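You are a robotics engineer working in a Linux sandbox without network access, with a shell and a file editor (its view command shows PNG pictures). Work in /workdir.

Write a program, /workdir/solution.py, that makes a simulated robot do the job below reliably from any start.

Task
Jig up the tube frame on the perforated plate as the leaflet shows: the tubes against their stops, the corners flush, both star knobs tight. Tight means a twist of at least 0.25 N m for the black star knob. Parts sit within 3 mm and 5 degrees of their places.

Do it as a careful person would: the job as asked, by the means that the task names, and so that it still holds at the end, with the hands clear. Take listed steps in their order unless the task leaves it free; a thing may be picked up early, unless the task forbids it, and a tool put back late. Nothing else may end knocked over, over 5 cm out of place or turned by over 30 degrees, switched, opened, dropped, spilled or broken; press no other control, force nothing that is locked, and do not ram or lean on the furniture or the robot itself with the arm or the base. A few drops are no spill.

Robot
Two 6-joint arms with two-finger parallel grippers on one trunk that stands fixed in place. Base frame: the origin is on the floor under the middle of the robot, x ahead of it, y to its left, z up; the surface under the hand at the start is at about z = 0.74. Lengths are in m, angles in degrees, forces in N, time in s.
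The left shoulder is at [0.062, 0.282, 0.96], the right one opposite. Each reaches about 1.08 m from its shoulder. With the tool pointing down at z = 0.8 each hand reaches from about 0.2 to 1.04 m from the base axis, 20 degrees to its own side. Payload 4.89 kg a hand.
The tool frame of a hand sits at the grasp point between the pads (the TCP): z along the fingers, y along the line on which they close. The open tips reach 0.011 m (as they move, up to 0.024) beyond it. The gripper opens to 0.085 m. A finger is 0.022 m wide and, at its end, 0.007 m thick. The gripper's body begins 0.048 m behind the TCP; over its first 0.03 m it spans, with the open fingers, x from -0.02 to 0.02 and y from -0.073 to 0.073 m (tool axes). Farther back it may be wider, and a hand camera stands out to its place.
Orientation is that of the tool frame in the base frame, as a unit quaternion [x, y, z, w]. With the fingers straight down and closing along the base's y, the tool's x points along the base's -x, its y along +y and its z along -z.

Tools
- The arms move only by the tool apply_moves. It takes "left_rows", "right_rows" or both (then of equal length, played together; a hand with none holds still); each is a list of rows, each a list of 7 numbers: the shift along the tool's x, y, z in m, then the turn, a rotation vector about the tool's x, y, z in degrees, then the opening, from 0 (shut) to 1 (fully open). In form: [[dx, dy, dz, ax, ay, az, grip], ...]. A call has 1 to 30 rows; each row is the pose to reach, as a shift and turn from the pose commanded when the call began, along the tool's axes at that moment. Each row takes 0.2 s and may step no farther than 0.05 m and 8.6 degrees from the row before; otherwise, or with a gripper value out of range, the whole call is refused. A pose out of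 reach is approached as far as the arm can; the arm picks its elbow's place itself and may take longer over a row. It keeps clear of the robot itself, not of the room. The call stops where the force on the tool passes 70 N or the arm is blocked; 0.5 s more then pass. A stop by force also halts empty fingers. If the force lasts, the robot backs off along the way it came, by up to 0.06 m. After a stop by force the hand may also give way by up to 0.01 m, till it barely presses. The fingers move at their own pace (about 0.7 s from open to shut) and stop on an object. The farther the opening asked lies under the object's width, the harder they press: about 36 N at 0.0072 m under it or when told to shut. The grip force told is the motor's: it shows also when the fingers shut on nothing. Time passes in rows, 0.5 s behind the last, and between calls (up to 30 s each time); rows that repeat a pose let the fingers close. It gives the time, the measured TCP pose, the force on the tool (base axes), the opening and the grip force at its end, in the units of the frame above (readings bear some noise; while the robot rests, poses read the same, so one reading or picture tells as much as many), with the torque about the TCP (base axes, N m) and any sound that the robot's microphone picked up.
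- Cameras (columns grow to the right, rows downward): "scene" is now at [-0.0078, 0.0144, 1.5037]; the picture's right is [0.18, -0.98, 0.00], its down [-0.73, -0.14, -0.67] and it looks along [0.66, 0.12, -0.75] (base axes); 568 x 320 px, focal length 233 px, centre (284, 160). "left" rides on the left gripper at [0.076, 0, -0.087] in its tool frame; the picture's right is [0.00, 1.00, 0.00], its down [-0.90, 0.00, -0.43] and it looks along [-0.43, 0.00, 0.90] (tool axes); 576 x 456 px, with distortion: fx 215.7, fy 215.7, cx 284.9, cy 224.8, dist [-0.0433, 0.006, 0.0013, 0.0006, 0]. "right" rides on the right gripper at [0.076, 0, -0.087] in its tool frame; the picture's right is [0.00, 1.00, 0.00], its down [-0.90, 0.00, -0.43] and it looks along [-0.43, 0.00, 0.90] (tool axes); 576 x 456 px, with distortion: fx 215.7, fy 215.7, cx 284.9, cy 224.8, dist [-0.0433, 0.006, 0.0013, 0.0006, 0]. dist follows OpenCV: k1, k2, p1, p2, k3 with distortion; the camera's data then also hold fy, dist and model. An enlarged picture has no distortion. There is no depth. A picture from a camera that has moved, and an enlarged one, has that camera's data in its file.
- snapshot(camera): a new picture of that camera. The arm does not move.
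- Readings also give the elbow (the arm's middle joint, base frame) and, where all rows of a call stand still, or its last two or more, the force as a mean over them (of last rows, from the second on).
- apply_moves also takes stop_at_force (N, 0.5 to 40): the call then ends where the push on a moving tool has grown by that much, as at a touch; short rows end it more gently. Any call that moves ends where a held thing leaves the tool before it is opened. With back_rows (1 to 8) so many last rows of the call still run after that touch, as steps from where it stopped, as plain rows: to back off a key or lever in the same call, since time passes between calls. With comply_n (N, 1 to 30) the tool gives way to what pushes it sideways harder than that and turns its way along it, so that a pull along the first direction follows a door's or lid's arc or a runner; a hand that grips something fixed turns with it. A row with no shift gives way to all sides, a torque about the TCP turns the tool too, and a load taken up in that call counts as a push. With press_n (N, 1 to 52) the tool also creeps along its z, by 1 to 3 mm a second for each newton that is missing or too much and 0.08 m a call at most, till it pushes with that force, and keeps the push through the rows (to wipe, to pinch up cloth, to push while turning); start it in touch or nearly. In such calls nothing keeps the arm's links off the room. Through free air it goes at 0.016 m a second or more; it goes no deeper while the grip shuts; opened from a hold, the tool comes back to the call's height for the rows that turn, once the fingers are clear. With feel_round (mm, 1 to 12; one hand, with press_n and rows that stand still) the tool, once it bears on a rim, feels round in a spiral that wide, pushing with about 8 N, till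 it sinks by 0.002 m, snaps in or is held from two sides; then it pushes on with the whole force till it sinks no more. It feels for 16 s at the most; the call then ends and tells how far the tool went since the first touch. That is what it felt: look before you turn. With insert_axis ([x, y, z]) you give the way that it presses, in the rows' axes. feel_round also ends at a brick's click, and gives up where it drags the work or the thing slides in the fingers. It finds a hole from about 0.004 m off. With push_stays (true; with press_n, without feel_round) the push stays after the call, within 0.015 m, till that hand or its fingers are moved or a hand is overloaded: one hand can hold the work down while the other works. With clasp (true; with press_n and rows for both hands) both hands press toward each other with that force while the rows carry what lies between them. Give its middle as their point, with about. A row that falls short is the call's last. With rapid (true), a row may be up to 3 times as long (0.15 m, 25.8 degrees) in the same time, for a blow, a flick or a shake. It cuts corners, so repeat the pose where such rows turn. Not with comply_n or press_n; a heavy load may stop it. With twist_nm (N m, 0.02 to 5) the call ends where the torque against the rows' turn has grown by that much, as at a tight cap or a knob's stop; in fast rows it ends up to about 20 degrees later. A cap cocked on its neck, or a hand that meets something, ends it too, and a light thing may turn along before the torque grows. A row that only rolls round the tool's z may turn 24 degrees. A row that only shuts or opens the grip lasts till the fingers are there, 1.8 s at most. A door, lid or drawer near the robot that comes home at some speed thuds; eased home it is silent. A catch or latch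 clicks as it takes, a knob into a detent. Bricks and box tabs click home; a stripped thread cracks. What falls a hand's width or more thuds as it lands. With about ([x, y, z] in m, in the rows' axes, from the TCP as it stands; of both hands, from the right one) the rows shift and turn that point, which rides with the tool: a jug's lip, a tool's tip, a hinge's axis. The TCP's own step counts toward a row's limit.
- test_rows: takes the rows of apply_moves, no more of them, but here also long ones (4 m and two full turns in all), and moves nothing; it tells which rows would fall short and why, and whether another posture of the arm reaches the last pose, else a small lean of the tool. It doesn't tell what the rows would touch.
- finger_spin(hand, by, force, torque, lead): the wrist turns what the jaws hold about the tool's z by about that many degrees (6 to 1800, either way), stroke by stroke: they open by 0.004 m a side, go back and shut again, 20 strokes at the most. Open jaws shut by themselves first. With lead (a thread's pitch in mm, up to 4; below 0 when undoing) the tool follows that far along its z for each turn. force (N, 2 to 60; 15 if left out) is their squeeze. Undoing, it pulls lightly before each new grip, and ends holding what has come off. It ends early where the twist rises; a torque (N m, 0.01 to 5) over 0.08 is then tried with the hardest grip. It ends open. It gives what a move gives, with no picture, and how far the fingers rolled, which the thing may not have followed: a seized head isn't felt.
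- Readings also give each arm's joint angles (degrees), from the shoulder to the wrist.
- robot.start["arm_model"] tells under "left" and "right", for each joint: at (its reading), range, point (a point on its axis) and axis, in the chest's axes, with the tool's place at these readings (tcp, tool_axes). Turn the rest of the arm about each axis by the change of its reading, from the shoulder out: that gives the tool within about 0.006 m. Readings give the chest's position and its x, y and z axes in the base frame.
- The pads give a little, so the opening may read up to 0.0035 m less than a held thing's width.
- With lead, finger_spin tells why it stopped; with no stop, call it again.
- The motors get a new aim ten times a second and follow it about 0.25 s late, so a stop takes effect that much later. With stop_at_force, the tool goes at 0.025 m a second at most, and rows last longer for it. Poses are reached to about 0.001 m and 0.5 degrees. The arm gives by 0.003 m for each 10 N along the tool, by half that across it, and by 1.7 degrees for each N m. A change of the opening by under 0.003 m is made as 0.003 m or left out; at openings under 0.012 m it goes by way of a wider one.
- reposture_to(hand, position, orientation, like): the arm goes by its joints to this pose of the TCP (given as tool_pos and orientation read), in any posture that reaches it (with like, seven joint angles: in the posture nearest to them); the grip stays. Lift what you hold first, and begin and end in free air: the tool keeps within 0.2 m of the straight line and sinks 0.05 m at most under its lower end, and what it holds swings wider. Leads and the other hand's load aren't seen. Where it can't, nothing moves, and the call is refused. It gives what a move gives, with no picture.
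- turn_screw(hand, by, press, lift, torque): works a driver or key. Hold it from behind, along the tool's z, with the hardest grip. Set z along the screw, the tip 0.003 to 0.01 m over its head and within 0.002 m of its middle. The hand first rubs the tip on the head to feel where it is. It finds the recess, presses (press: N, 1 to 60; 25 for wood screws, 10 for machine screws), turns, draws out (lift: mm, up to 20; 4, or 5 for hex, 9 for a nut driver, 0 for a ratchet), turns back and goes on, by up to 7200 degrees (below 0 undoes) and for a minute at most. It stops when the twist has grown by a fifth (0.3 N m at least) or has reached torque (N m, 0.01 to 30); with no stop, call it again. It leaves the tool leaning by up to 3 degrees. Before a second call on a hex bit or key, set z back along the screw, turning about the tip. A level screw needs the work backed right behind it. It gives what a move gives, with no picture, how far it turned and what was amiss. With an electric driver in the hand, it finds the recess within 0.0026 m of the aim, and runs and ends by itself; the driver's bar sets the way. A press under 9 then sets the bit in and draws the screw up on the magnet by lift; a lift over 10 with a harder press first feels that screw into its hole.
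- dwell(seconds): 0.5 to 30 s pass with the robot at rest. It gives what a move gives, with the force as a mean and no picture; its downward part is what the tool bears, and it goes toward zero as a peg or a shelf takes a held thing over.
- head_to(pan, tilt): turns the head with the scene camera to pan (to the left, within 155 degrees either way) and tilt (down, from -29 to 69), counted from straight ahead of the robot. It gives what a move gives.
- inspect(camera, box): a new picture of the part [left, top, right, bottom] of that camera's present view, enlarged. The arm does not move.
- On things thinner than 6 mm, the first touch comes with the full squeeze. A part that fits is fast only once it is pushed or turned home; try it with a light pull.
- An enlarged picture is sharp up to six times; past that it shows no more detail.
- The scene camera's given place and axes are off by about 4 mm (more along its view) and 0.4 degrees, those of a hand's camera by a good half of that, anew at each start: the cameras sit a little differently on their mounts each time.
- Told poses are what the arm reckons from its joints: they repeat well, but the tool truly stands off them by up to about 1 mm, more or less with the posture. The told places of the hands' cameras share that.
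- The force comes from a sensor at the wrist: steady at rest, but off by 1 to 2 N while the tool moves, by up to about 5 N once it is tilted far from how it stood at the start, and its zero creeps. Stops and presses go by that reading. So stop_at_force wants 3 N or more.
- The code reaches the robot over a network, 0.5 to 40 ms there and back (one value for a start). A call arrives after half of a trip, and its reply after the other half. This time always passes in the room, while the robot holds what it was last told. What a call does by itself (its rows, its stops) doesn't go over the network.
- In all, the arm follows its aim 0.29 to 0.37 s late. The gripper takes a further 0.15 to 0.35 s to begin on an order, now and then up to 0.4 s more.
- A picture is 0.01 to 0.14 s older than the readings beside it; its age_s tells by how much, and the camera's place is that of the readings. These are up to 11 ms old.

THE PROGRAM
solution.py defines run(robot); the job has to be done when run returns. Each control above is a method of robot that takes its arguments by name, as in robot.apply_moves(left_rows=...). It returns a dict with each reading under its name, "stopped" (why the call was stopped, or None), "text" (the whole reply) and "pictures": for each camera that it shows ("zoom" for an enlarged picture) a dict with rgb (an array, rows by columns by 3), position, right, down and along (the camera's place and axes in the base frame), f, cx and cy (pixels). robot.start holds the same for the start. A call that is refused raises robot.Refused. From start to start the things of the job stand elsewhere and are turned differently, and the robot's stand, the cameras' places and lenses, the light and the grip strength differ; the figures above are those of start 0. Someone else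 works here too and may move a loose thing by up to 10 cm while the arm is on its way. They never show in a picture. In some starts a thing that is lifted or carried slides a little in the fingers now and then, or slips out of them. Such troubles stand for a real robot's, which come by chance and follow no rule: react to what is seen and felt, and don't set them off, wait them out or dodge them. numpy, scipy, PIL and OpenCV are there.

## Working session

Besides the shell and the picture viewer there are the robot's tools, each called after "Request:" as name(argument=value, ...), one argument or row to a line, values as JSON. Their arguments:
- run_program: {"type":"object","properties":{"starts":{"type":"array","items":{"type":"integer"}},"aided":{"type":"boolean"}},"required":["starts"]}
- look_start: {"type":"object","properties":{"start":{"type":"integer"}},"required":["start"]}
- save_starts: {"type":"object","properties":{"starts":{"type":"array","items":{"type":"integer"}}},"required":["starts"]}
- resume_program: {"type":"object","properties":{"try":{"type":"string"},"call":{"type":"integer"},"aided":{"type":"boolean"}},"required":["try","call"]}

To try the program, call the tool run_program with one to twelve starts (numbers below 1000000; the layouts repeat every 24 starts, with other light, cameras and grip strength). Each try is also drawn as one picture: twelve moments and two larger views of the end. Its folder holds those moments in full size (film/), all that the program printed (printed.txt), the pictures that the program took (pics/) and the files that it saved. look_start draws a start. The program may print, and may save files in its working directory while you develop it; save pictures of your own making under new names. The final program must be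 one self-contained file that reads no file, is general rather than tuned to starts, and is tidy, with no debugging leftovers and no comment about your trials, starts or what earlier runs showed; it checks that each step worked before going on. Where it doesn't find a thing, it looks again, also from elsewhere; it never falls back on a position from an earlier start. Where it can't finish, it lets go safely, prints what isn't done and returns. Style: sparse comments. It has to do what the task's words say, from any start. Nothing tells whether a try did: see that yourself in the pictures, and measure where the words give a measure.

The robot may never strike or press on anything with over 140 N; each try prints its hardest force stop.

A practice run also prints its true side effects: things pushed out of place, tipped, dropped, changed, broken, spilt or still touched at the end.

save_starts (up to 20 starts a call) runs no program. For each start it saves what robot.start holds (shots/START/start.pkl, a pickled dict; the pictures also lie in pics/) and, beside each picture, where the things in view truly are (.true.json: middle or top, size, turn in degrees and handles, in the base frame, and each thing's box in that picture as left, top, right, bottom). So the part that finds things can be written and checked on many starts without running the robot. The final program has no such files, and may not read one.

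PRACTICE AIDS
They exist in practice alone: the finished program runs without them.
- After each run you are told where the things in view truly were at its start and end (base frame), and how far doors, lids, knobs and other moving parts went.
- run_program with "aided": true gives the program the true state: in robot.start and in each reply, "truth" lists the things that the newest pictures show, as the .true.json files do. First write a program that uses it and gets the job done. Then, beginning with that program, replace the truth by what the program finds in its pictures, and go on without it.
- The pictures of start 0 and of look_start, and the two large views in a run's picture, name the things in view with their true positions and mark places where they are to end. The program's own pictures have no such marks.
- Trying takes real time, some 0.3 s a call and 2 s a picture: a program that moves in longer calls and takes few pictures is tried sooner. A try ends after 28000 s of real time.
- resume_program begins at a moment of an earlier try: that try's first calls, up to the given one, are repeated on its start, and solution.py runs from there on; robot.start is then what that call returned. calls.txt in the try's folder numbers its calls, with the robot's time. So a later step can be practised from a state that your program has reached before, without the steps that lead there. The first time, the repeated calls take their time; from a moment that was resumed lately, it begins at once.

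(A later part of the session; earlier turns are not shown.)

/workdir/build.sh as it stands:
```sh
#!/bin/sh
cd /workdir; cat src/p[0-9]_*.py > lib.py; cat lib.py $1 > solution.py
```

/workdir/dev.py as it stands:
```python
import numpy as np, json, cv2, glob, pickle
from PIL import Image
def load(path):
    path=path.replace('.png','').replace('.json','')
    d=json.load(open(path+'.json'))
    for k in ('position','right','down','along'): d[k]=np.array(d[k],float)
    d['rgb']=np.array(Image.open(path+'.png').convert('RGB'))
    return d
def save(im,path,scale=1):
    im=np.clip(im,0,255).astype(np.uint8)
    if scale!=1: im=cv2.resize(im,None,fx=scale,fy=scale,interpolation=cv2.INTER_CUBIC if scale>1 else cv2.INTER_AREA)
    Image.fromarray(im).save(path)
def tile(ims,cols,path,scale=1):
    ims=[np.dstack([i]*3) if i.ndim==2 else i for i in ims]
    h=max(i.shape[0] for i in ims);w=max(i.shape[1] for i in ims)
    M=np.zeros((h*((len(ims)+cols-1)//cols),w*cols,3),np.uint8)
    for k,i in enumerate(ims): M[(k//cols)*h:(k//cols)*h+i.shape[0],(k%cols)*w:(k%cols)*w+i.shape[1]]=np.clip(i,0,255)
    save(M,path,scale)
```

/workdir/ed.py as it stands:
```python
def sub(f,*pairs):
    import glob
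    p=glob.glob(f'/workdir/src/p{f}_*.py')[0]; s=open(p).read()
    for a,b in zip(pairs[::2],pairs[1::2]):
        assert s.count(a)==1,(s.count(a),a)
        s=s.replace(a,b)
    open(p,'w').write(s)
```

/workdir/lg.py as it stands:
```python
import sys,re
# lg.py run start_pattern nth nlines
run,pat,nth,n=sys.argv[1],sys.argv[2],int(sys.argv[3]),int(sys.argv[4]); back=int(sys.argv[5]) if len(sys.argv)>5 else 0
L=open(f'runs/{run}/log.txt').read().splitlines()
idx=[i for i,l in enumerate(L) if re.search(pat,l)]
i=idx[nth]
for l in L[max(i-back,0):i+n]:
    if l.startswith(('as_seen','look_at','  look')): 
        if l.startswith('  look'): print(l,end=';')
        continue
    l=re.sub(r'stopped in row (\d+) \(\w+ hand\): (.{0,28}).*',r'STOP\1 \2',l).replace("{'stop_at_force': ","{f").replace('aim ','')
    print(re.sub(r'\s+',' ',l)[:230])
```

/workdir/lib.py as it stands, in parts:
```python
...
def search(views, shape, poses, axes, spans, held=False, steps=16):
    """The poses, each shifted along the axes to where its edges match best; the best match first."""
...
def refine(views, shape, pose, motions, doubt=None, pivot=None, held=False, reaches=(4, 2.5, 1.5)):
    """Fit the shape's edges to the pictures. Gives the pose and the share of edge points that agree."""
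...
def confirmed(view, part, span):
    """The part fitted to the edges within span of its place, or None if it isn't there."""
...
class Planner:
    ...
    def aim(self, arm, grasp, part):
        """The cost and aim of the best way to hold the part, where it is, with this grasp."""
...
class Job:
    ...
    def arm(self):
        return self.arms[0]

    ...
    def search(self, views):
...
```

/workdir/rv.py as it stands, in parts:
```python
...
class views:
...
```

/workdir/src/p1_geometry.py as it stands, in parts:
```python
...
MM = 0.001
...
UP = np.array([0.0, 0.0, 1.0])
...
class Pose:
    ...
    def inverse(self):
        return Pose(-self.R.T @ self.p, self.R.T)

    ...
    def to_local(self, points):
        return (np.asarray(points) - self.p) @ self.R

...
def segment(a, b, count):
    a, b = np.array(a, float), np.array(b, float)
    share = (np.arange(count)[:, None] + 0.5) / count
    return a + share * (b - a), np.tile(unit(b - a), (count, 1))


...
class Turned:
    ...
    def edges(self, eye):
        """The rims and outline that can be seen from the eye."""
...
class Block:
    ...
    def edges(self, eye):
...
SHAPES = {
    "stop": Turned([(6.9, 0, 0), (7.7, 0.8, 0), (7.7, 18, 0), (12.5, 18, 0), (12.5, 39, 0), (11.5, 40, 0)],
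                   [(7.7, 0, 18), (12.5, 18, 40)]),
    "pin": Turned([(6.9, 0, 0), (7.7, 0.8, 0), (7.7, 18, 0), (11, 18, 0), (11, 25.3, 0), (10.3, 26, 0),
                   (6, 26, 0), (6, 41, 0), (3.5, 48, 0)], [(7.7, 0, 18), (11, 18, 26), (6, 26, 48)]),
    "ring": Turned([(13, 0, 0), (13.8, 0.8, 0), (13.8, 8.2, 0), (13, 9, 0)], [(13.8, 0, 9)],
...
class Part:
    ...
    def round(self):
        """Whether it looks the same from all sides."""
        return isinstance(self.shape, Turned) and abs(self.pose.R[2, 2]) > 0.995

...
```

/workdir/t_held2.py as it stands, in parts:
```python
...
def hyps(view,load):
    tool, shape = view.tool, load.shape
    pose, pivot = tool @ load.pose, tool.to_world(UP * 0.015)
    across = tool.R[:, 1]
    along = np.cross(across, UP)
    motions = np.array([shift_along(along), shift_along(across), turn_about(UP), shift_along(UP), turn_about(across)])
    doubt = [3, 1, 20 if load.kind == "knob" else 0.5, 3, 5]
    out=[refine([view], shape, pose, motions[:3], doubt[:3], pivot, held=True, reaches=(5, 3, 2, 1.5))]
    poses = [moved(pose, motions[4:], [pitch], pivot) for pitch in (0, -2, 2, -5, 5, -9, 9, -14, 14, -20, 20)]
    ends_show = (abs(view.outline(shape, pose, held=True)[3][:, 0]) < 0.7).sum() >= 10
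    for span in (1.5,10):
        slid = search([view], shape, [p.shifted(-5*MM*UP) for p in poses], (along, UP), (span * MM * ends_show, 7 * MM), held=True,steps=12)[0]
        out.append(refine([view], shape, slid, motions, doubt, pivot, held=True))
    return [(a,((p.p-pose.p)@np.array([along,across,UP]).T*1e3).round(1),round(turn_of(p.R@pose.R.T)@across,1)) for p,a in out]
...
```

View /workdir/v/a.png

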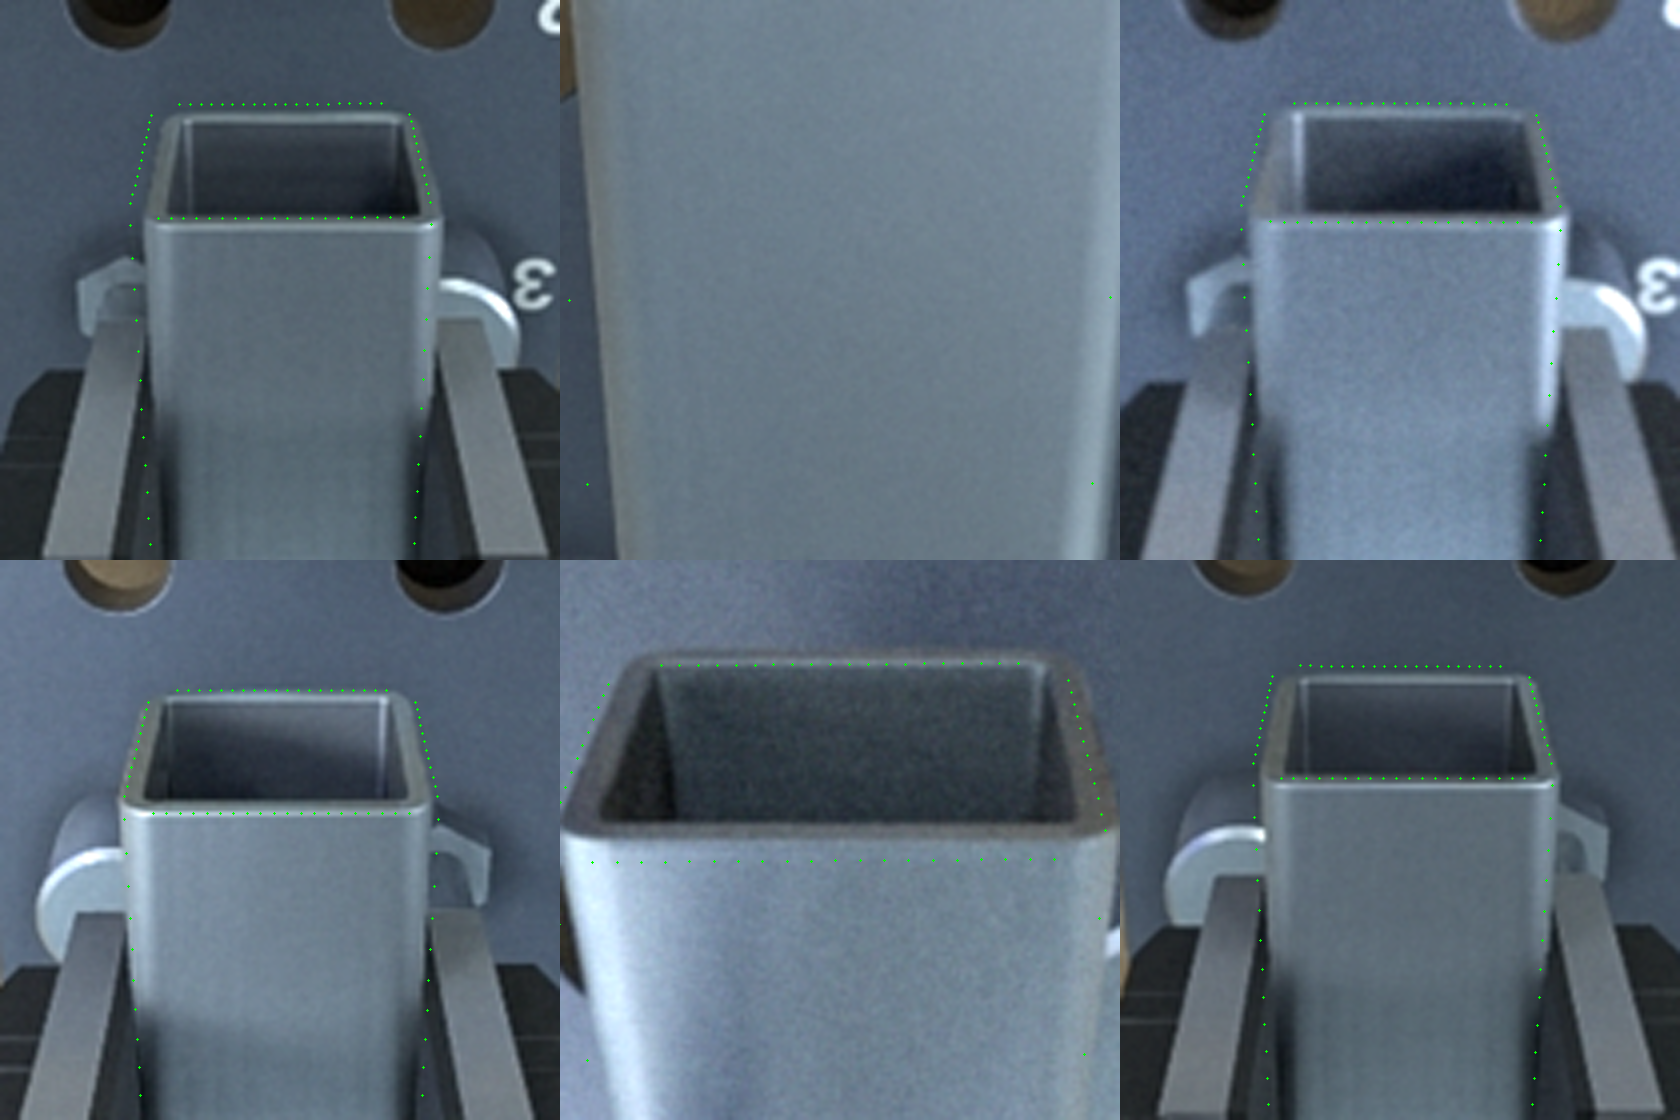

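```bash
cd /workdir && python - <<'E'
from ed import sub
sub(1,'''        curves = [segment((s * a, -b, h), (s * a, b, h), 20) for s in (-1, 1)]
        for s in (-1, 1):
            if s * eye[0] > a + 0.1 * eye[2]:
                curves.append(segment((s * a, -b, 0), (s * a, b, 0), 20))
                curves += [segment((s * a, y, r), (s * a, y, h - r), int(h / 0.002)) for y in (-b - r, b + r)]
''','''        curves = [segment((s * a, -b, h), (s * a, b, h), 20) for s in (-1, 1)]
        for s in (-1, 1):
            if s * eye[0] > a + 0.1 * eye[2]:
                curves += [segment((s * a, -b, z), (s * a, b, z), 20) for z in ((0, h - r) if r else (0,))]
                curves += [segment((s * a, y, r), (s * a, y, h - r), int(h / 0.002)) for y in {-b - r, -b, b, b + r}]
''')
E
sed -i 's|    out=\[refine(\[view\], shape, pose, motions\[:3\]|    p0=search([view], shape, [pose], (along, across), (1.5*MM,1.5*MM), held=True)[0]\n    out=[refine([view], shape, p0, motions[:3]|; s|reaches=(5, 3, 2, 1.5))\]|reaches=(3, 2, 1.5))]|' t_held2.py
sh build.sh; python t_held2.py 024_start{48,49,50,51,52,53}
```

```text
start48 56 bar 0.79 [0.2 0.2 0. ] 0.0 | 0.94 [ 0.1  0.2 -0.6] 0.8 | 0.94 [ 0.1  0.2 -0.5] 0.8 true [ 0.1  0.1 -0.5]
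start48 65 ring 0.68 [0.4 0.3 0. ] 0.0 | 0.77 [-1.   0.2  2. ] -0.2 | 0.78 [-1.   0.2  2.2] -0.3 true [ 0.5 -0.2 -0. ]
start49 35 pin 0.59 [0.4 0.5 0. ] -0.0 | 0.67 [ 1.6  0.5 -1. ] 0.0 | 0.63 [ 2.1  0.4 -1.5] 0.3 true [-0.5  0.9 -0.1]
start49 44 long tube 0.85 [0.1 0.3 0. ] -0.0 | 0.94 [-0.4  0.2 -1.8] 0.3 | 0.94 [-0.4  0.2 -1.8] 0.3 true [-0.3 -0.2 -0.2]
start49 60 bar 0.47 [-0.2 -0.3 -0. ] 0.0 | 0.48 [ 1.3  0.2 -0.9] -2.3 | 0.89 [ 3.9  0.  -3.1] -0.2 true None
start49 61 bar 0.48 [-0.2  0.2 -0. ] 0.0 | 0.48 [-0.3  0.2  0.2] 0.2 | 0.79 [ 2.8  0.4 -2.1] 2.2 true None
start49 62 bar 0.52 [0.4 0.9 0. ] -0.0 | 0.50 [ 1.8  0.4 -0.7] -2.2 | 0.71 [ 3.7  0.4 -3.4] 2.2 true None
start50 32 stop 0.53 [0.7 0.3 0. ] 0.0 | 0.59 [ 2.1  0.3 -1.1] -1.1 | 0.60 [ 2.3  0.3 -1.3] -1.0 true [ 0.4  0.1 -0.5]
start50 35 pin 0.34 [-0.7 -1.1  0. ] -0.0 | 0.44 [12.  -0.6 -5.4] -14.4 | 0.42 [-2.5 -0.5 -8.9] 13.8 true [-0.6 -0.5 -0.1]
start50 59 pin 0.43 [-0.4  1.   0. ] -0.0 | 0.44 [ 1.2  0.1 -3.1] 1.4 | 0.44 [ 1.2  0.1 -3.1] 1.4 true [-0.1  0.4 -0.1]
start50 66 long tube 0.69 [0.1 0.3 0. ] 0.0 | 0.81 [-0.4  0.2 -1.2] -0.2 | 0.81 [-0.4  0.2 -1.3] -0.2 true [-0.4  0.4 -0.5]
start50 78 bar 0.75 [-0.6 -0.2  0. ] -0.0 | 0.88 [-1.1  0.1 -0.4] 3.1 | 0.88 [-1.1  0.1 -0.4] 3.1 true [-0.6  0.1 -0.3]
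start51 32 stop 0.42 [-0.6 -0.7  0. ] -0.0 | 0.76 [ 1.8 -0.8 -2.2] -0.3 | 0.76 [ 1.9 -0.8 -2.2] -0.3 true [ 0.2 -1.1 -1.9]
start51 35 pin 0.41 [ 0.5 -0.9 -0. ] 0.0 | 0.40 [-3.1 -0.6 -4.1] 0.6 | 0.27 [-4.1  0.2 -0.2] -10.8 true [-0.7 -0.8  0.1]
start51 45 long tube 0.78 [-0.4  0.6  0. ] 0.0 | 0.91 [-0.5  0.7  1.5] -1.6 | 0.91 [-0.5  0.7  1.5] -1.6 true [-0.3 -0.9 -0.1]
start51 71 short tube 0.68 [0.2 0.5 0. ] 0.0 | 0.75 [ 0.8  0.7 -1.7] -4.5 | 0.80 [ 0.8  0.7 -1.7] -4.5 true None
start51 111 knob 0.33 [-1.3 -1.5 -0. ] 0.0 | 0.39 [7.4 0.6 1.2] -20.5 | 0.29 [13.2 -0.2 -8.8] -16.7 true [-1.5 -0.8 -1.5]
start52 47 stop 0.48 [0.4 0.  0. ] 0.0 | 0.60 [ 0.6 -0.1 -0.4] 2.2 | 0.60 [ 0.7 -0.  -0.4] 2.2 true None
start52 49 stop 0.45 [-0.4  0.4  0. ] -0.0 | 0.60 [ 1.4  0.4 -0.8] -0.4 | 0.74 [ 2.8  0.7 -2.1] 5.0 true None
start52 54 pin 0.40 [-0.4  0.5 -0. ] 0.0 | 0.39 [ 1.4 -0.4 -4.6] 2.0 | 0.39 [ -1.7  -0.1 -12. ] 14.1 true [-0.6  0.2 -0. ]
start52 60 long tube 0.84 [-0.2 -0.3 -0. ] -0.0 | 0.97 [-0.4  0.1 -2.6] 2.1 | 0.97 [-0.4  0.1 -2.6] 2.1 true [-0.5 -0.2 -1.6]
start52 65 long tube 0.75 [ 0.7 -0.  -0. ] 0.0 | 0.94 [ 0.3  0.  -0.8] -0.3 | 0.94 [ 0.3  0.  -0.8] -0.3 true [0.  0.6 0.1]
start52 77 bar 0.78 [ 0.1  0.2 -0. ] -0.0 | 0.93 [ 1.3 -0.1 -1.2] 0.1 | 0.93 [ 1.3 -0.1 -1.2] -0.0 true [-0.5  0.3 -0. ]
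start52 80 bar 0.38 [ 1.1 -0.5  0. ] 0.0 | 0.92 [ 0.7  0.6 -6. ] 0.7 | 0.92 [ 0.7  0.6 -6. ] 0.7 true [ 0.1  0.4 -4.9]
start52 83 ring 0.54 [ 0.2 -0.2  0. ] -0.0 | 0.63 [-2.   0.1  3.6] -0.5 | 0.63 [-2.   0.1  3.6] -0.5 true [ 0.3 -0.9 -0.1]
start52 86 ring 0.60 [ 0.1 -0.1 -0. ] -0.0 | 0.68 [-1.5 -0.3  2.4] 0.1 | 0.68 [-1.5 -0.3  2.4] 0.1 true [-0.  -0.1  0.4]
start53 26 stop 0.53 [ 0.4 -0.7 -0. ] -0.0 | 0.62 [ 0.8 -0.7 -0.6] -0.5 | 0.41 [ 5.7  0.  -8. ] -0.4 true [-0.7 -0.2 -0.1]
start53 63 bar 0.68 [ 0.5 -0.3 -0. ] -0.0 | 0.89 [ 1.  -0.2 -0.8] 0.1 | 0.89 [ 1.  -0.2 -0.8] 0.1 true [ 0.4  0.1 -0.1]
start53 76 knob 0.49 [ 0.2 -0.3 -0. ] -0.0 | 0.57 [ 0.7 -0.2  0.3] -1.8 | 0.58 [ 0.9 -0.2  0.4] -2.2 true [-1.2  0.1 -0. ]
```

```bash
cd /workdir && python - <<'E'
from ed import sub
sub(6,'''    slid = search([view], shape, poses, (along, UP), (10 * MM * ends_show, 10 * MM), held=True)[0]
    slid, slid_agree = refine([view], shape, slid, motions, doubt, pivot, held=True)
    return tool.inverse() @ (slid if slid_agree > agree + 0.15 else steady)
''','''    slid = search([view], shape, poses, (along, UP), (10 * MM * ends_show, 10 * MM), held=True)[0]
    slid, slid_agree = refine([view], shape, slid, motions, doubt, pivot, held=True)
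    # Parts slide downward, so any other shift needs stronger evidence.
    odd = abs((slid.p - pose.p) @ along) + 2 * max(slid.p[2] - pose.p[2], 0)
    return tool.inverse() @ (slid if slid_agree > agree + 0.14 + 0.02 * odd / MM else steady)
''',
'''            if arm.aim[2] < aim[2] + 2 * MM or last:
                return arm.aim[2] < aim[2] + 2 * MM
''','''            if arm.aim[2] < aim[2] + 2 * MM or last:
                return arm.aim[2] < aim[2] + 3.5 * MM
''')
E
sh build.sh; python t_held.py 024_start{48,49,50,51,52,53} 023_start{24,25,26,28,29,30,31,34} 2>&1 | tail -60
```

```text
024_start49 47 short tube old [ 4.5  0.2 -7.5] new [ 0.9 -0.8 -0. ] [-0.  0. -0.] true [ 0.6 -1.4 -4.3]
024_start49 59 bar old [-4.3  0.6  2.7] new [-0.3  1.  -0. ] [0.  0.  0.1] true None
024_start49 60 bar old [-0.2 -0.3 -0. ] new [ 3.9  0.  -3.1] [ 0.  -0.2  0.2] true None
024_start49 61 bar old [-0.2  0.2 -0. ] new [ 2.8  0.4 -2.1] [-0.   2.2 -0. ] true None
024_start49 62 bar old [ 4.9  0.4 -3.6] new [ 4.4  0.4 -3.1] [ 0.1 -0.   0.4] true None
024_start51 32 stop old [ 1.2 -1.6 -2.2] new [ 1.2 -1.6 -2.2] [ 0.  -0.3  0. ] true [ 0.2 -1.1 -1.9]
024_start51 68 short tube old [-0.9 -0.3  0. ] new [ 0.1 -0.3  0. ] [-0.  -0.  -0.2] true [-0.7 -3.3  2.2]
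024_start51 111 knob old [-1.8 -0.6 -0. ] new [-1.8 -0.6 -0. ] [-1.1  0.  -4.9] true [-1.5 -0.8 -1.5]
024_start52 44 stop old [-0.2  0.8 -0. ] new [-0.2  0.8 -0. ] [-0. -0. -0.] true [-0.7  1.  -1.9]
024_start52 49 stop old [ 2.5  1.4 -1.7] new [ 2.5  1.4 -1.7] [-0.   2.8 -0. ] true None
024_start52 60 long tube old [ 0.3 -0.2 -0. ] new [ 0.3 -0.2 -0. ] [-0.  -0.   0.2] true [-0.5 -0.2 -1.6]
024_start52 80 bar old [ 0.7  0.6 -6. ] new [ 0.7  0.6 -6. ] [-0.   0.8  0.2] true [ 0.1  0.4 -4.9]
024_start53 41 long tube old [-0.5 -4.9 -5.4] new [ 0.1  0.1 -0. ] [0.1 0.  0.1] true [-1.1 -0.9 -6.8]
024_start53 57 cross plate old [-0.1 -0.  -2.4] new [ 0.4  0.  -0. ] [0. 0. 0.] true [ 0.8 -0.1 -2.5]
023_start24 294 cross plate old [ 4.9  0.1 -3.3] new [ 6.1  0.  -1.3] [0.  2.3 0.1] true None
023_start24 322 cross plate old [ 4.6  0.1 -3.8] new [ 5.2  0.  -3.6] [-0.   5.5 -0.3] true None
023_start24 351 cross plate old [ 3.3 -0.2 -3.6] new [ 4.2 -0.4 -1.6] [-0.   2.7 -0.2] true None
Traceback (most recent call last):
  File "/workdir/t_held.py", line 18, in <module>
    for V,i,aim in cases(run):
                   ~~~~~^^^^^
  File "/workdir/t_held.py", line 5, in cases
    L=open(f'runs/{run}/log.txt').read().splitlines(); V=views(run)
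                                                         ~~~~~^^^^^
  File "/workdir/rv.py", line 9, in __init__
    self.D=pickle.load(open(f'runs/{run}/views.pkl','rb'))
                       ~~~~^^^^^^^^^^^^^^^^^^^^^^^^^^^^^^
FileNotFoundError: [Errno 2] No such file or directory: 'runs/023_start25/views.pkl'
```

```bash
cd /workdir && cat > t_conf.py <<'E'
"""re-run logged close confirmations"""
import sys
from rv import *
rows=[]
for run in sys.argv[1:]:
    V=views(run)
    for i,d in enumerate(V.D):
        for n in d.get('notes',[]):
            if n['what']=='confirm' and isinstance(SHAPES[n['part']],Block) and n['part']!='rack' and len([x for x in d['notes'] if x['what']=='confirm'])==1:
                v=V[i]; p=Part(n['part'],Pose(*n['before'])); r=confirmed(v,p,6*MM)
                old=n['pose'] and Part(n['part'],Pose(*n['pose']))
                dd=(r.middle-old.middle)*1e3 if r and old else None
                if dd is None or abs(dd).max()>0.4 or r.merit<.5: print(run,i,n['part'],None if dd is None else dd.round(1),r and round(r.merit,2),old and ((old.middle-p.middle)*1e3).round(1))
                if r: rows.append(r.merit)
print(len(rows),np.percentile(rows,[0,5,25,50]))
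E
python t_conf.py 024_start{48,49,50,51,52,53}; cat t_find.py | head -40
```

```text
024_start48 46 short tube [0.6 0.1 0. ] 0.64 [0.  1.2 0. ]
024_start48 48 short tube None None [0.2 0.2 0. ]
024_start48 49 short tube [0.6 0.1 0. ] 0.59 [-1.8  0.7  0. ]
024_start48 51 short tube None None [ 0.6 -0.7  0. ]
024_start49 46 short tube [ 0.6 -0.1  0. ] 0.59 [-1.1  0.1  0. ]
024_start49 48 short tube [ 5.6 -0.   0. ] 0.5 [-0.1  0.4  0. ]
024_start49 49 short tube [0.6 0.1 0. ] 0.67 [-0.5  0.3  0. ]
024_start49 51 short tube [0.6 0.  0. ] 0.39 [ 0.3 -0.1  0. ]
024_start49 76 bar [0.5 0.  0. ] 0.84 [-1.7 -0.1  0. ]
024_start49 78 bar [1.8 0.  0. ] 0.73 [-1.6  0.3  0. ]
024_start50 68 short tube [0.4 0.4 0. ] 0.6 [-0.7 -1.2  0. ]
024_start50 70 short tube [0.5 0.  0. ] 0.41 [0.6 0.1 0. ]
024_start50 71 short tube [ 0.5 -0.2  0. ] 0.59 [-1.4 -0.3  0. ]
024_start50 73 short tube [ 0.6 -0.   0. ] 0.4 [ 0.7 -0.2  0. ]
024_start51 47 short tube [ 0.6 -0.3  0. ] 0.62 [-0.3  0.9  0. ]
024_start51 64 short tube [ 0.6 -0.4  0. ] 0.75 [-0.7  0.3  0. ]
024_start51 66 short tube [0.5 0.  0. ] 0.36 [1.  0.6 0. ]
024_start51 67 short tube [0.6 0.  0. ] 0.68 [-0.5  0.8  0. ]
024_start51 69 short tube [0.4 0.  0. ] 0.41 [0.3 2.9 0. ]
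024_start51 72 short tube [0.7 0.  0. ] 0.74 [0.3 0.1 0. ]
024_start51 74 short tube None None [ 0.  -0.7  0. ]
024_start52 67 short tube [ 0.5 -0.1  0. ] 0.74 [1.1 1.  0. ]
024_start52 69 short tube [-0.7 -0.   0. ] 0.35 [1.8 0.5 0. ]
024_start52 81 bar [ 1.3 -0.   0. ] 0.67 [-0.2  0.3  0. ]
024_start53 42 long tube [ 0.6 -0.2  0. ] 0.72 [-1.1  2.5  0. ]
024_start53 50 short tube [ 0.7 -0.7  0. ] 0.57 [-1.3 -0.5  0. ]
024_start53 52 short tube None None [0.6 0.7 0. ]
024_start53 55 short tube [ 0.2 -0.   0. ] 0.41 [ 0.7 -0.6  0. ]
024_start53 58 cross plate [0.9 0.  0. ] 0.43 [-0.6 -0.   0. ]
98 [0.3515625  0.41289063 0.67617188 0.82107843]
from ds import *
import time,sys
NAME={'silver stop':'stop','brass locating pin':'pin','long square tube':'long tube','short square tube':'short tube','orange clamp bar':'bar','thrust ring':'ring','drilled cross plate':'cross plate','black star knob':'knob'}
for s in map(int,sys.argv[1:]):
    vs,p=survey(s);T=truth(s);t=time.time()
    B=Bench(p);B.take_stock(vs)
    pickle.dump(B,open(f'v/bench{s}.pkl','wb'))
    l=B.leaflet;R=B.rack
    print(s,f'{time.time()-t:.0f}s leaflet',(l.pose.p-p.p).round(3)[:2],round(l.pose.yaw,1),round(l.merit,2),'rack',(R.pose.p-p.p).round(4)[:2],round(R.pose.yaw,1),round(R.merit,2),'bare',len(B.bare),{k:B.missing(k) for k in COUNTS if B.missing(k)})
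    row=[]
    for f in B.loose:
        d=min([apart(t['centre'],f.middle) for t in T if NAME[t['name']]==f.kind and abs(t['tilt']-f.tilt)<20]+[.099])
        row.append(f'{f.kind[:2]}{f.tilt or ""} {f.merit:.2f}'+(f'[{d*1e3:.1f}]' if d<.01 else '?'))
    print('   ',*row)
```

```bash
cd /workdir && python - <<'E'
from ed import sub
sub(1,'''    def edges(self, eye):
        """The rims and outline that can be seen from the eye."""''','''    def edges(self, eye, held):
        """The rims and outline that can be seen from the eye."""''',
'''    def edges(self, eye):
        a, b, h, r''','''    def edges(self, eye, held):
        """The top's edges and, where no neighbour can hide it, the end that faces the eye."""
        a, b, h, r''',
'if s * eye[0] > a + 0.1 * eye[2]:','if held and s * eye[0] > a + 0.1 * eye[2]:',
'''    def edges(self, eye):
        return self.rims''','''    def edges(self, eye, held):
        return self.rims''')
sub(2,'shape.edges(pose.to_local(self.camera.p))','shape.edges(pose.to_local(self.camera.p), held)')
E
sh build.sh; python t_conf.py 024_start{48,49,50,51,52,53}; python lg.py 024_start51 "look #69" 0 14 3;  python lg.py 024_start53 "look #42" 0 14 3
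```

```text
024_start52 81 bar [ 1.3 -0.   0. ] 0.67 [-0.2  0.3  0. ]
102 [0.5        0.50125    0.72291667 0.87268519]
check <short tube [ 0.7446 -0.1746 0.7945] b0.3 t0 m0.00> [ 0.7138 -0.1735 0.8117 3.2119 -2.2952]
 t480.4 r n2 [ 0.7137 -0.1734 0.8421] [ 3.2 -2.2] w35.6 F[-0.4 -0.3 -0.6] T[ 0.06 -0.06 -0.01] 
 t481.8 r n4 [ 0.7141 -0.1732 0.874 ] [ 3.2 -2.3] w35.6 F[-0.6 -0.5 -0.3] T[ 0.09 -0.08 -0.02] 
  look #69; -> as_seen <short tube [ 0.7445 -0.1745 0.7945] b0.3 t0 m0.00>
 confirmed <short tube [ 0.7449 -0.1716 0.7945] b3.3 t0 m0.53> d [0.34 2.86 0. ]
step_toward <short tube [ 0.7446 -0.1746 0.7945] b0.3 t0 m0.00>
take [right <short tube [ 0.745 -0.1717 0.7945] b3.3 t0 m0.53> pick[ 0.7769 -0.1699 0.8126 3.2847 0. ] place[ 0.766 -0.4096 0.7706 0. 0. ] open0.035 c1.1]
 t482.9 r n1 [ 0.7142 -0.1731 0.8794] [ 3.2 -2.3] w35.6 F[-0.4 -0.1 -0.5] T[ 0.02 -0.04 -0.02] 
 t484.2 r n3 [ 0.7766 -0.1706 0.8789] [ 3.2 -0.1] w35.6 F[-1.1 -0.7 0.1] T[ 0.11 -0.17 -0.03] 
 t485.5 r n3 [ 0.7775 -0.1698 0.8754] [ 3.2 -0.1] w35.6 F[-0.8 -0.7 0. ] T[ 0.08 -0.1 -0.01] 
  look #70; confirmed <short tube [ 0.7448 -0.172 0.7945] b3.5 t0 m0.90> d [-0.18 -0.3 0. ]
 -> look_at [-0.0005 -0.0004 0. ]
 t487.1 r n4 [ 0.7765 -0.1698 0.8419] [3.7 0. ] w35.6 F[-0.3 -0.2 0.2] T[ 0.03 -0.04 -0.03] 
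check <long tube [0.8703 0.0994 0.7945] b89.9 t0 m0.00> [ 0.8712 0.1573 0.8202 -89.5685 26.1657]
 t298.1 l n2 [0.8708 0.1574 0.8437] [-89.6 26.2] w35.6 F[-0.4 -0.8 0.6] T[ 0.15 -0.06 -0.03] 
 t300.0 l n6 [0.8713 0.1575 0.9582] [-89.6 26.2] w35.6 F[-0.2 -0.3 0.1] T[ 0.06 -0.05 -0.06] 
  look #42; -> as_seen <long tube [0.8714 0.0991 0.7945] b89.4 t0 m0.00>
 confirmed <long tube [0.8704 0.1016 0.7945] b89.6 t0 m0.68> d [-1.07 2.48 0. ]
step_toward <long tube [0.8703 0.0994 0.7945] b89.9 t0 m0.00>
take [left <long tube [0.8692 0.1019 0.7945] b90.1 t0 m0.68> pick[ 0.8691 0.1339 0.8126 -89.9238 0. ] place[ 0.8703 0.1314 0.8126 -90.1255 0. ] open0.035 c2.3]
 t303.9 l n7 [0.8691 0.1339 0.9502] [-89.9 -0.1] w35.6 F[-0.4 0.6 -0.4] T[-0.07 -0.04 0. ] 
  look #43; confirmed <long tube [0.8701 0.1011 0.7945] b89.7 t0 m0.90> d [ 0.91 -0.73 0. ]
 -> look_at [ 0.0014 -0.0005 0. ]
 t306.1 l n6 [0.8702 0.1335 0.8417] [-90.3 -0.2] w35.6 F[-0.4 0.1 -0.1] T[ 0.01 -0.06 0. ] 
 t308.9 l n10 {f6} [0.8704 0.1325 0.8122] [-90.4 0.4] w35.6 F[-0.3 0.4 0.2] T[-0.03 -0.06 0. ] 
 t310.2 l n1 [0.8703 0.1326 0.8123] [-90.4 0.4] w24.9 F[-1.6 0.3 0.4] T[-0.01 -0.04 -0.04] 
```

```bash
cd /workdir && sh build.sh x_debug.py && python -c "import solution" && cat x_inject.py inj.sh
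```

```text
# ======== development: let parts go on the way, and skip a step that fails
_run2 = run
def run(robot):
    rng = np.random.default_rng(int(sum(robot.start["left_tool_pos"]) * 1e4 + robot.start["pictures"]["left"]["rgb"].mean() * 100) + SEED)
    S = dict(arm=None, done=set(), n=0)
    fit, play, proceed = Job.fit_in, Arm.play, Job.proceed
    def _fit(self, aim, goal):
        k = self.goals.index(goal); S["job"] = self
        if k not in S["done"] and S["n"] < MOST:
            S["done"].add(k)
            if rng.random() < CHANCE.get(goal.kind, .3): S["arm"] = self.arm; S["late"] = rng.random() < LATE; S["share"] = rng.uniform(.3, 1) if not S["late"] else rng.uniform(0, .9)
        try: return fit(self, aim, goal)
        finally: S["arm"] = None
    def _play(self, rows, **o):
        if S["arm"] is self and not o:
            job = S["job"]; P = np.array([self.tool.to_world(np.array(r[:3])) for r in rows])
            moving = np.linalg.norm(np.diff(np.vstack([self.tool.p, P])[:, :2], axis=0), axis=1) > .004
            near = np.flatnonzero(moving) if S["late"] else np.arange(len(P))
            if len(near):
                k = near[int(S["share"] * len(near))]; S["arm"] = None; S["n"] += 1
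                g = min((self.opening + .012) / FULL_OPENING, 1)
                R = [[float(v) for v in r] + [float(self.grip if i < k else g)] for i, r in enumerate(rows[:k + 2])]
                self.grip = g
                self.read(robot.apply_moves(**{self.side + "_rows": R}))
                kind = job.load.kind; job.load = None
                raise Surprise(f"DROPPED {kind} at {((P[k] - [*job.bench.plate.p[:2], TABLE]) * 1e3).round().astype(int)}")
        return play(self, rows, **o)
    def _proceed(self, goal):
        if self.goals.index(goal) >= UNTIL: raise Unfinished("dev end")
        try: proceed(self, goal); S["bad"] = 0
        except Surprise as e:
            S["bad"] = S.get("bad", 0) + 1
            if S["bad"] < 3 or "within reach" not in str(e): raise
            print("SKIP", goal.kind); S["bad"] = 0
            self.bench.placed.append(goal); self.tight.append(goal)
            if not self.bench.missing(goal.kind) >= 0: self.bench.loose.remove([p for p in self.bench.loose if p.kind == goal.kind][0])
    Job.fit_in, Arm.play, Job.proceed = _fit, _play, _proceed
    _run2(robot)
#!/bin/sh
# inj.sh "SEED=0;MOST=9;LATE=.3;UNTIL=99;CHANCE={}"
cd /workdir; cat src/p[0-9]_*.py > lib.py; (cat lib.py x_debug.py x_inject.py; echo "$1") > solution.py
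```

Request:
run_program(
  starts=[54,55,56,57,58,59],
)

```text
start 54: the program ran to its end; ended at 1023 s after 551 calls; force stops 0; side effects: none; picture: runs/025_start54/film.png
truly, at the start (base frame, m): silver stop middle [0.58, 0.398, 0.76], turned -130.0 degrees; silver stop middle [0.62, 0.33, 0.766], turned -90.0 degrees; silver stop middle [0.67, 0.38, 0.766], turned -90.0 degrees; silver stop middle [0.662, 0.289, 0.76], turned -39.0 degrees; silver stop middle [0.775, 0.424, 0.76], turned 53.0 degrees; silver stop middle [0.72, 0.33, 0.766], turned -90.0 degrees; brass locating pin middle [0.592, 0.017, 0.764], turned -44.0 degrees; brass locating pin middle [0.795, 0.295, 0.764], turned 54.0 degrees; long square tube middle [0.769, -0.102, 0.752], turned 8.0 degrees; short square tube middle [0.644, -0.25, 0.752], turned 1.0 degrees; orange clamp bar middle [0.657, 0.473, 0.746], turned 88.0 degrees; thrust ring middle [0.773, 0.539, 0.744], turned -31.0 degrees; long square tube middle [0.789, -0.187, 0.752], turned -7.0 degrees; short square tube middle [0.875, -0.266, 0.752], turned 12.0 degrees; orange clamp bar middle [0.66, 0.613, 0.746], turned -163.0 degrees; thrust ring middle [0.874, 0.538, 0.744], turned 92.0 degrees
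truly, at the end (base frame, m): silver stop middle [0.845, 0.0, 0.784], turned -138.0 degrees; silver stop middle [0.645, 0.0, 0.784], turned -112.0 degrees; silver stop middle [0.745, -0.05, 0.784], turned -144.0 degrees; silver stop middle [0.645, 0.2, 0.784], turned 45.0 degrees; silver stop middle [0.845, 0.2, 0.784], turned -36.0 degrees; silver stop middle [0.745, 0.25, 0.784], turned -127.0 degrees; brass locating pin middle [0.695, 0.1, 0.788], turned -29.0 degrees; brass locating pin middle [0.795, 0.1, 0.788], turned -44.0 degrees; long square tube middle [0.67, 0.101, 0.794], turned 90.0 degrees; short square tube middle [0.744, 0.225, 0.794], turned 0.0 degrees; orange clamp bar middle [0.744, 0.2, 0.813], turned 90.0 degrees; thrust ring middle [0.745, 0.2, 0.823], turned -61.0 degrees; long square tube middle [0.82, 0.099, 0.794], turned -90.0 degrees; short square tube middle [0.744, -0.026, 0.794], turned 0.0 degrees; orange clamp bar middle [0.745, 0.0, 0.813], turned 90.0 degrees; thrust ring middle [0.744, 0.0, 0.823], turned 55.0 degrees
stopped in row 5 (left hand): the held thing left the tool; the commanded pose is now the measured one; looking again
STUDY bar g0.82 at [-87 513   6] -> bar t0 m1.50
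stopped in row 5 (left hand): the held thing left the tool; the commanded pose is now the measured one; looking again
STUDY bar g0.83 at [-84 514   6] -> bar t0 m1.53
The frame is jigged up and both knobs are tight.

start 55: the program ran to its end; ended at 1054 s after 622 calls; force stops 0; side effects: none; picture: runs/025_start55/film.png
truly, at the start (base frame, m): silver stop middle [0.473, 0.228, 0.76], turned -94.0 degrees; silver stop middle [0.475, 0.049, 0.76], turned 8.0 degrees; silver stop middle [0.57, 0.28, 0.766], turned -90.0 degrees; silver stop middle [0.57, 0.23, 0.766], turned -90.0 degrees; silver stop middle [0.62, 0.28, 0.766], turned -90.0 degrees; silver stop middle [0.62, 0.23, 0.766], turned -90.0 degrees; brass locating pin middle [0.5, 0.174, 0.764], turned 160.0 degrees; brass locating pin middle [0.488, -0.082, 0.764], turned 83.0 degrees; long square tube middle [0.677, -0.205, 0.752], turned 10.0 degrees; short square tube middle [0.524, -0.443, 0.752], turned 57.0 degrees; orange clamp bar middle [0.557, 0.387, 0.746], turned -91.0 degrees; thrust ring middle [0.848, 0.498, 0.744], turned -107.0 degrees; long square tube middle [0.623, -0.29, 0.752], turned -8.0 degrees; short square tube middle [0.902, -0.294, 0.752], turned -115.0 degrees; orange clamp bar middle [0.576, 0.527, 0.746], turned 17.0 degrees; thrust ring middle [0.868, 0.31, 0.744], turned 17.0 degrees
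truly, at the end (base frame, m): silver stop middle [0.645, -0.15, 0.784], turned -56.0 degrees; silver stop middle [0.545, 0.1, 0.784], turned 10.0 degrees; silver stop middle [0.745, -0.1, 0.784], turned -112.0 degrees; silver stop middle [0.545, -0.1, 0.784], turned -112.0 degrees; silver stop middle [0.745, 0.1, 0.784], turned -97.0 degrees; silver stop middle [0.645, 0.15, 0.784], turned -80.0 degrees; brass locating pin middle [0.695, 0.0, 0.788], turned 160.0 degrees; brass locating pin middle [0.595, 0.0, 0.788], turned 92.0 degrees; long square tube middle [0.57, 0.001, 0.794], turned 90.0 degrees; short square tube middle [0.644, -0.126, 0.794], turned 0.0 degrees; orange clamp bar middle [0.645, 0.1, 0.813], turned -90.0 degrees; thrust ring middle [0.646, -0.1, 0.823], turned -152.0 degrees; long square tube middle [0.72, 0.0, 0.794], turned 90.0 degrees; short square tube middle [0.645, 0.125, 0.794], turned 180.0 degrees; orange clamp bar middle [0.645, -0.1, 0.813], turned -90.0 degrees; thrust ring middle [0.645, 0.1, 0.823], turned 5.0 degrees
something is in the way of the long tube; looking again
STUDY long tube g0.78 at [  31 -303   12] -> long tube t0 m1.79
stopped in row 9 (right hand): the held thing left the tool; the commanded pose is now the measured one; looking again
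STUDY short tube g0.77 at [ -44 -248   12] -> short tube t0 m1.50
stopped in row 5 (right hand): the held thing left the tool; the commanded pose is now the measured one; looking again
STUDY short tube g0.79 at [ -42 -249   12] -> short tube t0 m1.70
stopped in row 5 (left hand): the held thing left the tool; the commanded pose is now the measured one; looking again
STUDY ring g0.73 at [218 328   4] -> ring t0 m1.31
The frame is jigged up and both knobs are tight.

start 56: the program ran to its end; ended at 857 s after 468 calls; force stops 0; side effects: none; picture: runs/025_start56/film.png
truly, at the start (base frame, m): silver stop middle [0.67, 0.28, 0.766], turned -90.0 degrees; silver stop middle [0.619, 0.098, 0.752], turned -63.0 degrees; silver stop middle [0.72, 0.28, 0.766], turned -90.0 degrees; silver stop middle [0.72, 0.23, 0.766], turned -90.0 degrees; silver stop middle [0.77, 0.28, 0.766], turned -90.0 degrees; silver stop middle [0.77, 0.23, 0.766], turned -90.0 degrees; brass locating pin middle [0.927, 0.41, 0.764], turned 131.0 degrees; brass locating pin middle [0.854, 0.225, 0.764], turned -162.0 degrees; long square tube middle [0.763, -0.207, 0.752], turned 12.0 degrees; short square tube middle [0.717, -0.384, 0.752], turned -14.0 degrees; orange clamp bar middle [0.792, 0.366, 0.746], turned -90.0 degrees; thrust ring middle [0.674, 0.516, 0.744], turned -17.0 degrees; long square tube middle [0.884, -0.298, 0.752], turned -1.0 degrees; short square tube middle [0.95, -0.363, 0.752], turned 18.0 degrees; orange clamp bar middle [0.748, 0.432, 0.746], turned -91.0 degrees; drilled cross plate middle [0.817, -0.541, 0.745], turned 12.0 degrees
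truly, at the end (base frame, m): silver stop middle [0.895, 0.1, 0.784], turned -98.0 degrees; silver stop middle [0.895, -0.1, 0.784], turned -119.0 degrees; silver stop middle [0.795, -0.15, 0.784], turned -148.0 degrees; silver stop middle [0.695, 0.1, 0.784], turned -104.0 degrees; silver stop middle [0.795, 0.15, 0.784], turned -125.0 degrees; silver stop middle [0.695, -0.1, 0.784], turned -121.0 degrees; brass locating pin middle [0.845, 0.0, 0.788], turned 109.0 degrees; brass locating pin middle [0.745, 0.0, 0.788], turned -177.0 degrees; long square tube middle [0.72, 0.001, 0.794], turned 90.0 degrees; short square tube middle [0.795, -0.126, 0.794], turned 0.0 degrees; orange clamp bar middle [0.795, 0.099, 0.813], turned -90.0 degrees; thrust ring middle [0.795, 0.1, 0.823], turned -54.0 degrees; long square tube middle [0.87, 0.001, 0.794], turned 90.0 degrees; short square tube middle [0.795, 0.125, 0.794], turned 0.0 degrees; orange clamp bar middle [0.794, -0.1, 0.813], turned -90.0 degrees; thrust ring middle [0.796, -0.1, 0.823], turned -95.0 degrees
The frame is jigged up and both knobs are tight.

start 57: the program ran to its end; ended at 1172 s after 657 calls; force stops 0; side effects: none; picture: runs/025_start57/film.png
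truly, at the start (base frame, m): silver stop middle [0.513, 0.296, 0.76], turned 105.0 degrees; silver stop middle [0.57, 0.28, 0.766], turned -90.0 degrees; silver stop middle [0.62, 0.33, 0.766], turned -90.0 degrees; silver stop middle [0.624, 0.238, 0.76], turned -155.0 degrees; silver stop middle [0.67, 0.33, 0.766], turned -90.0 degrees; silver stop middle [0.67, 0.28, 0.766], turned -90.0 degrees; brass locating pin middle [0.733, 0.432, 0.764], turned -127.0 degrees; brass locating pin middle [0.609, 0.535, 0.764], turned -168.0 degrees; long square tube middle [0.701, -0.151, 0.752], turned 8.0 degrees; short square tube middle [0.68, -0.328, 0.752], turned 3.0 degrees; orange clamp bar middle [0.874, 0.566, 0.746], turned 146.0 degrees; thrust ring middle [0.834, 0.451, 0.744], turned -88.0 degrees; long square tube middle [0.762, -0.23, 0.752], turned 1.0 degrees; short square tube middle [0.854, -0.314, 0.752], turned -47.0 degrees; orange clamp bar middle [0.606, 0.432, 0.746], turned 78.0 degrees; thrust ring middle [0.672, 0.569, 0.744], turned 81.0 degrees
truly, at the end (base frame, m): silver stop middle [0.795, -0.05, 0.784], turned 102.0 degrees; silver stop middle [0.595, -0.05, 0.784], turned -111.0 degrees; silver stop middle [0.795, 0.15, 0.784], turned -101.0 degrees; silver stop middle [0.595, 0.15, 0.784], turned 152.0 degrees; silver stop middle [0.695, -0.1, 0.784], turned -134.0 degrees; silver stop middle [0.695, 0.2, 0.784], turned -99.0 degrees; brass locating pin middle [0.645, 0.05, 0.788], turned -156.0 degrees; brass locating pin middle [0.745, 0.05, 0.788], turned 146.0 degrees; long square tube middle [0.62, 0.051, 0.794], turned 90.0 degrees; short square tube middle [0.695, 0.175, 0.794], turned 0.0 degrees; orange clamp bar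 middle [0.695, -0.051, 0.813], turned 90.0 degrees; long square tube middle [0.771, 0.051, 0.794], turned 90.0 degrees; short square tube middle [0.696, -0.075, 0.794], turned 1.0 degrees; orange clamp bar middle [0.695, 0.149, 0.813], turned 90.0 degrees; thrust ring middle [0.694, -0.05, 0.823], turned 29.0 degrees; drilled cross plate middle [0.695, 0.05, 0.795], turned -90.0 degrees
stopped in row 5 (right hand): the held thing left the tool; the commanded pose is now the measured one; looking again
STUDY short tube g0.70 at [ 162 -364   12] -> short tube t0 m1.37
stopped in row 4 (right hand): the held thing left the tool; the commanded pose is now the measured one; looking again
STUDY short tube g0.70 at [ 161 -364   12] -> short tube t0 m1.41
the cross plate is not in its place; looking again
STUDY cross plate g0.60 at [ 0  1 55] -> cross plate t0 m1.14
The frame is jigged up and both knobs are tight.

start 58: the program ran to its end; ended at 919 s after 515 calls; force stops 0; side effects: none; picture: runs/025_start58/film.png
truly, at the start (base frame, m): silver stop middle [0.509, 0.287, 0.752], turned -87.0 degrees; silver stop middle [0.57, 0.23, 0.766], turned -90.0 degrees; silver stop middle [0.62, 0.28, 0.766], turned -90.0 degrees; silver stop middle [0.62, 0.23, 0.766], turned -90.0 degrees; silver stop middle [0.67, 0.28, 0.766], turned -90.0 degrees; silver stop middle [0.704, 0.194, 0.76], turned 165.0 degrees; brass locating pin middle [0.538, 0.428, 0.764], turned -178.0 degrees; brass locating pin middle [0.529, -0.042, 0.764], turned -127.0 degrees; long square tube middle [0.703, -0.217, 0.752], turned -2.0 degrees; short square tube middle [0.655, -0.369, 0.752], turned -8.0 degrees; orange clamp bar middle [0.63, 0.355, 0.746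], turned -91.0 degrees; thrust ring middle [0.656, 0.428, 0.744], turned -154.0 degrees; long square tube middle [0.713, -0.295, 0.752], turned -2.0 degrees; short square tube middle [0.927, -0.389, 0.752], turned 173.0 degrees; orange clamp bar middle [0.769, 0.537, 0.746], turned -140.0 degrees; thrust ring middle [0.782, 0.336, 0.744], turned -84.0 degrees
truly, at the end (base frame, m): silver stop middle [0.795, -0.1, 0.784], turned 12.0 degrees; silver stop middle [0.595, 0.1, 0.784], turned -99.0 degrees; silver stop middle [0.695, -0.15, 0.784], turned -126.0 degrees; silver stop middle [0.595, -0.1, 0.784], turned -103.0 degrees; silver stop middle [0.695, 0.15, 0.784], turned -133.0 degrees; silver stop middle [0.795, 0.1, 0.784], turned -124.0 degrees; brass locating pin middle [0.745, 0.0, 0.788], turned 150.0 degrees; brass locating pin middle [0.645, 0.0, 0.788], turned -112.0 degrees; long square tube middle [0.77, 0.0, 0.794], turned 90.0 degrees; short square tube middle [0.695, 0.125, 0.794], turned 0.0 degrees; orange clamp bar middle [0.695, 0.099, 0.813], turned -90.0 degrees; thrust ring middle [0.696, -0.1, 0.823], turned 168.0 degrees; long square tube middle [0.62, 0.0, 0.794], turned 90.0 degrees; short square tube middle [0.695, -0.125, 0.794], turned -179.0 degrees; orange clamp bar middle [0.695, -0.1, 0.813], turned -90.0 degrees; thrust ring middle [0.695, 0.1, 0.823], turned -99.0 degrees
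something is in the way of the long tube; looking again
STUDY long tube g0.73 at [  93 -333   12] -> long tube t0 m1.53
The frame is jigged up and both knobs are tight.

start 59: the program ran to its end; ended at 909 s after 496 calls; force stops 0; side effects: none; picture: runs/025_start59/film.png
truly, at the start (base frame, m): silver stop middle [0.57, 0.28, 0.766], turned -90.0 degrees; silver stop middle [0.527, 0.241, 0.76], turned -145.0 degrees; silver stop middle [0.62, 0.28, 0.766], turned -90.0 degrees; silver stop middle [0.62, 0.23, 0.766], turned -90.0 degrees; silver stop middle [0.67, 0.28, 0.766], turned -90.0 degrees; silver stop middle [0.67, 0.23, 0.766], turned -90.0 degrees; brass locating pin middle [0.548, 0.075, 0.764], turned -37.0 degrees; brass locating pin middle [0.521, 0.409, 0.764], turned 73.0 degrees; long square tube middle [0.72, -0.202, 0.752], turned 8.0 degrees; short square tube middle [0.593, -0.364, 0.752], turned 3.0 degrees; orange clamp bar middle [0.641, 0.355, 0.746], turned -93.0 degrees; thrust ring middle [0.989, 0.241, 0.744], turned 180.0 degrees; long square tube middle [0.653, -0.293, 0.752], turned -3.0 degrees; short square tube middle [0.833, -0.411, 0.752], turned 118.0 degrees; orange clamp bar middle [0.641, 0.444, 0.746], turned -90.0 degrees; thrust ring middle [0.576, 0.547, 0.744], turned 125.0 degrees
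truly, at the end (base frame, m): silver stop middle [0.795, -0.1, 0.784], turned -103.0 degrees; silver stop middle [0.695, -0.15, 0.784], turned 169.0 degrees; silver stop middle [0.795, 0.1, 0.784], turned -98.0 degrees; silver stop middle [0.595, 0.1, 0.784], turned -90.0 degrees; silver stop middle [0.695, 0.15, 0.784], turned -135.0 degrees; silver stop middle [0.595, -0.1, 0.784], turned -102.0 degrees; brass locating pin middle [0.645, 0.0, 0.788], turned -52.0 degrees; brass locating pin middle [0.745, 0.0, 0.788], turned 43.0 degrees; long square tube middle [0.62, 0.0, 0.794], turned 90.0 degrees; short square tube middle [0.696, 0.125, 0.794], turned 0.0 degrees; orange clamp bar middle [0.696, 0.1, 0.813], turned -90.0 degrees; thrust ring middle [0.695, 0.1, 0.823], turned 165.0 degrees; long square tube middle [0.77, 0.0, 0.794], turned 90.0 degrees; short square tube middle [0.695, -0.126, 0.794], turned 1.0 degrees; orange clamp bar middle [0.696, -0.1, 0.813], turned -90.0 degrees; thrust ring middle [0.695, -0.1, 0.823], turned 73.0 degrees
the short tube is no longer there; looking again
STUDY short tube g0.71 at [ 195 -369   12] -> short tube t0 m1.46
The frame is jigged up and both knobs are tight.
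```

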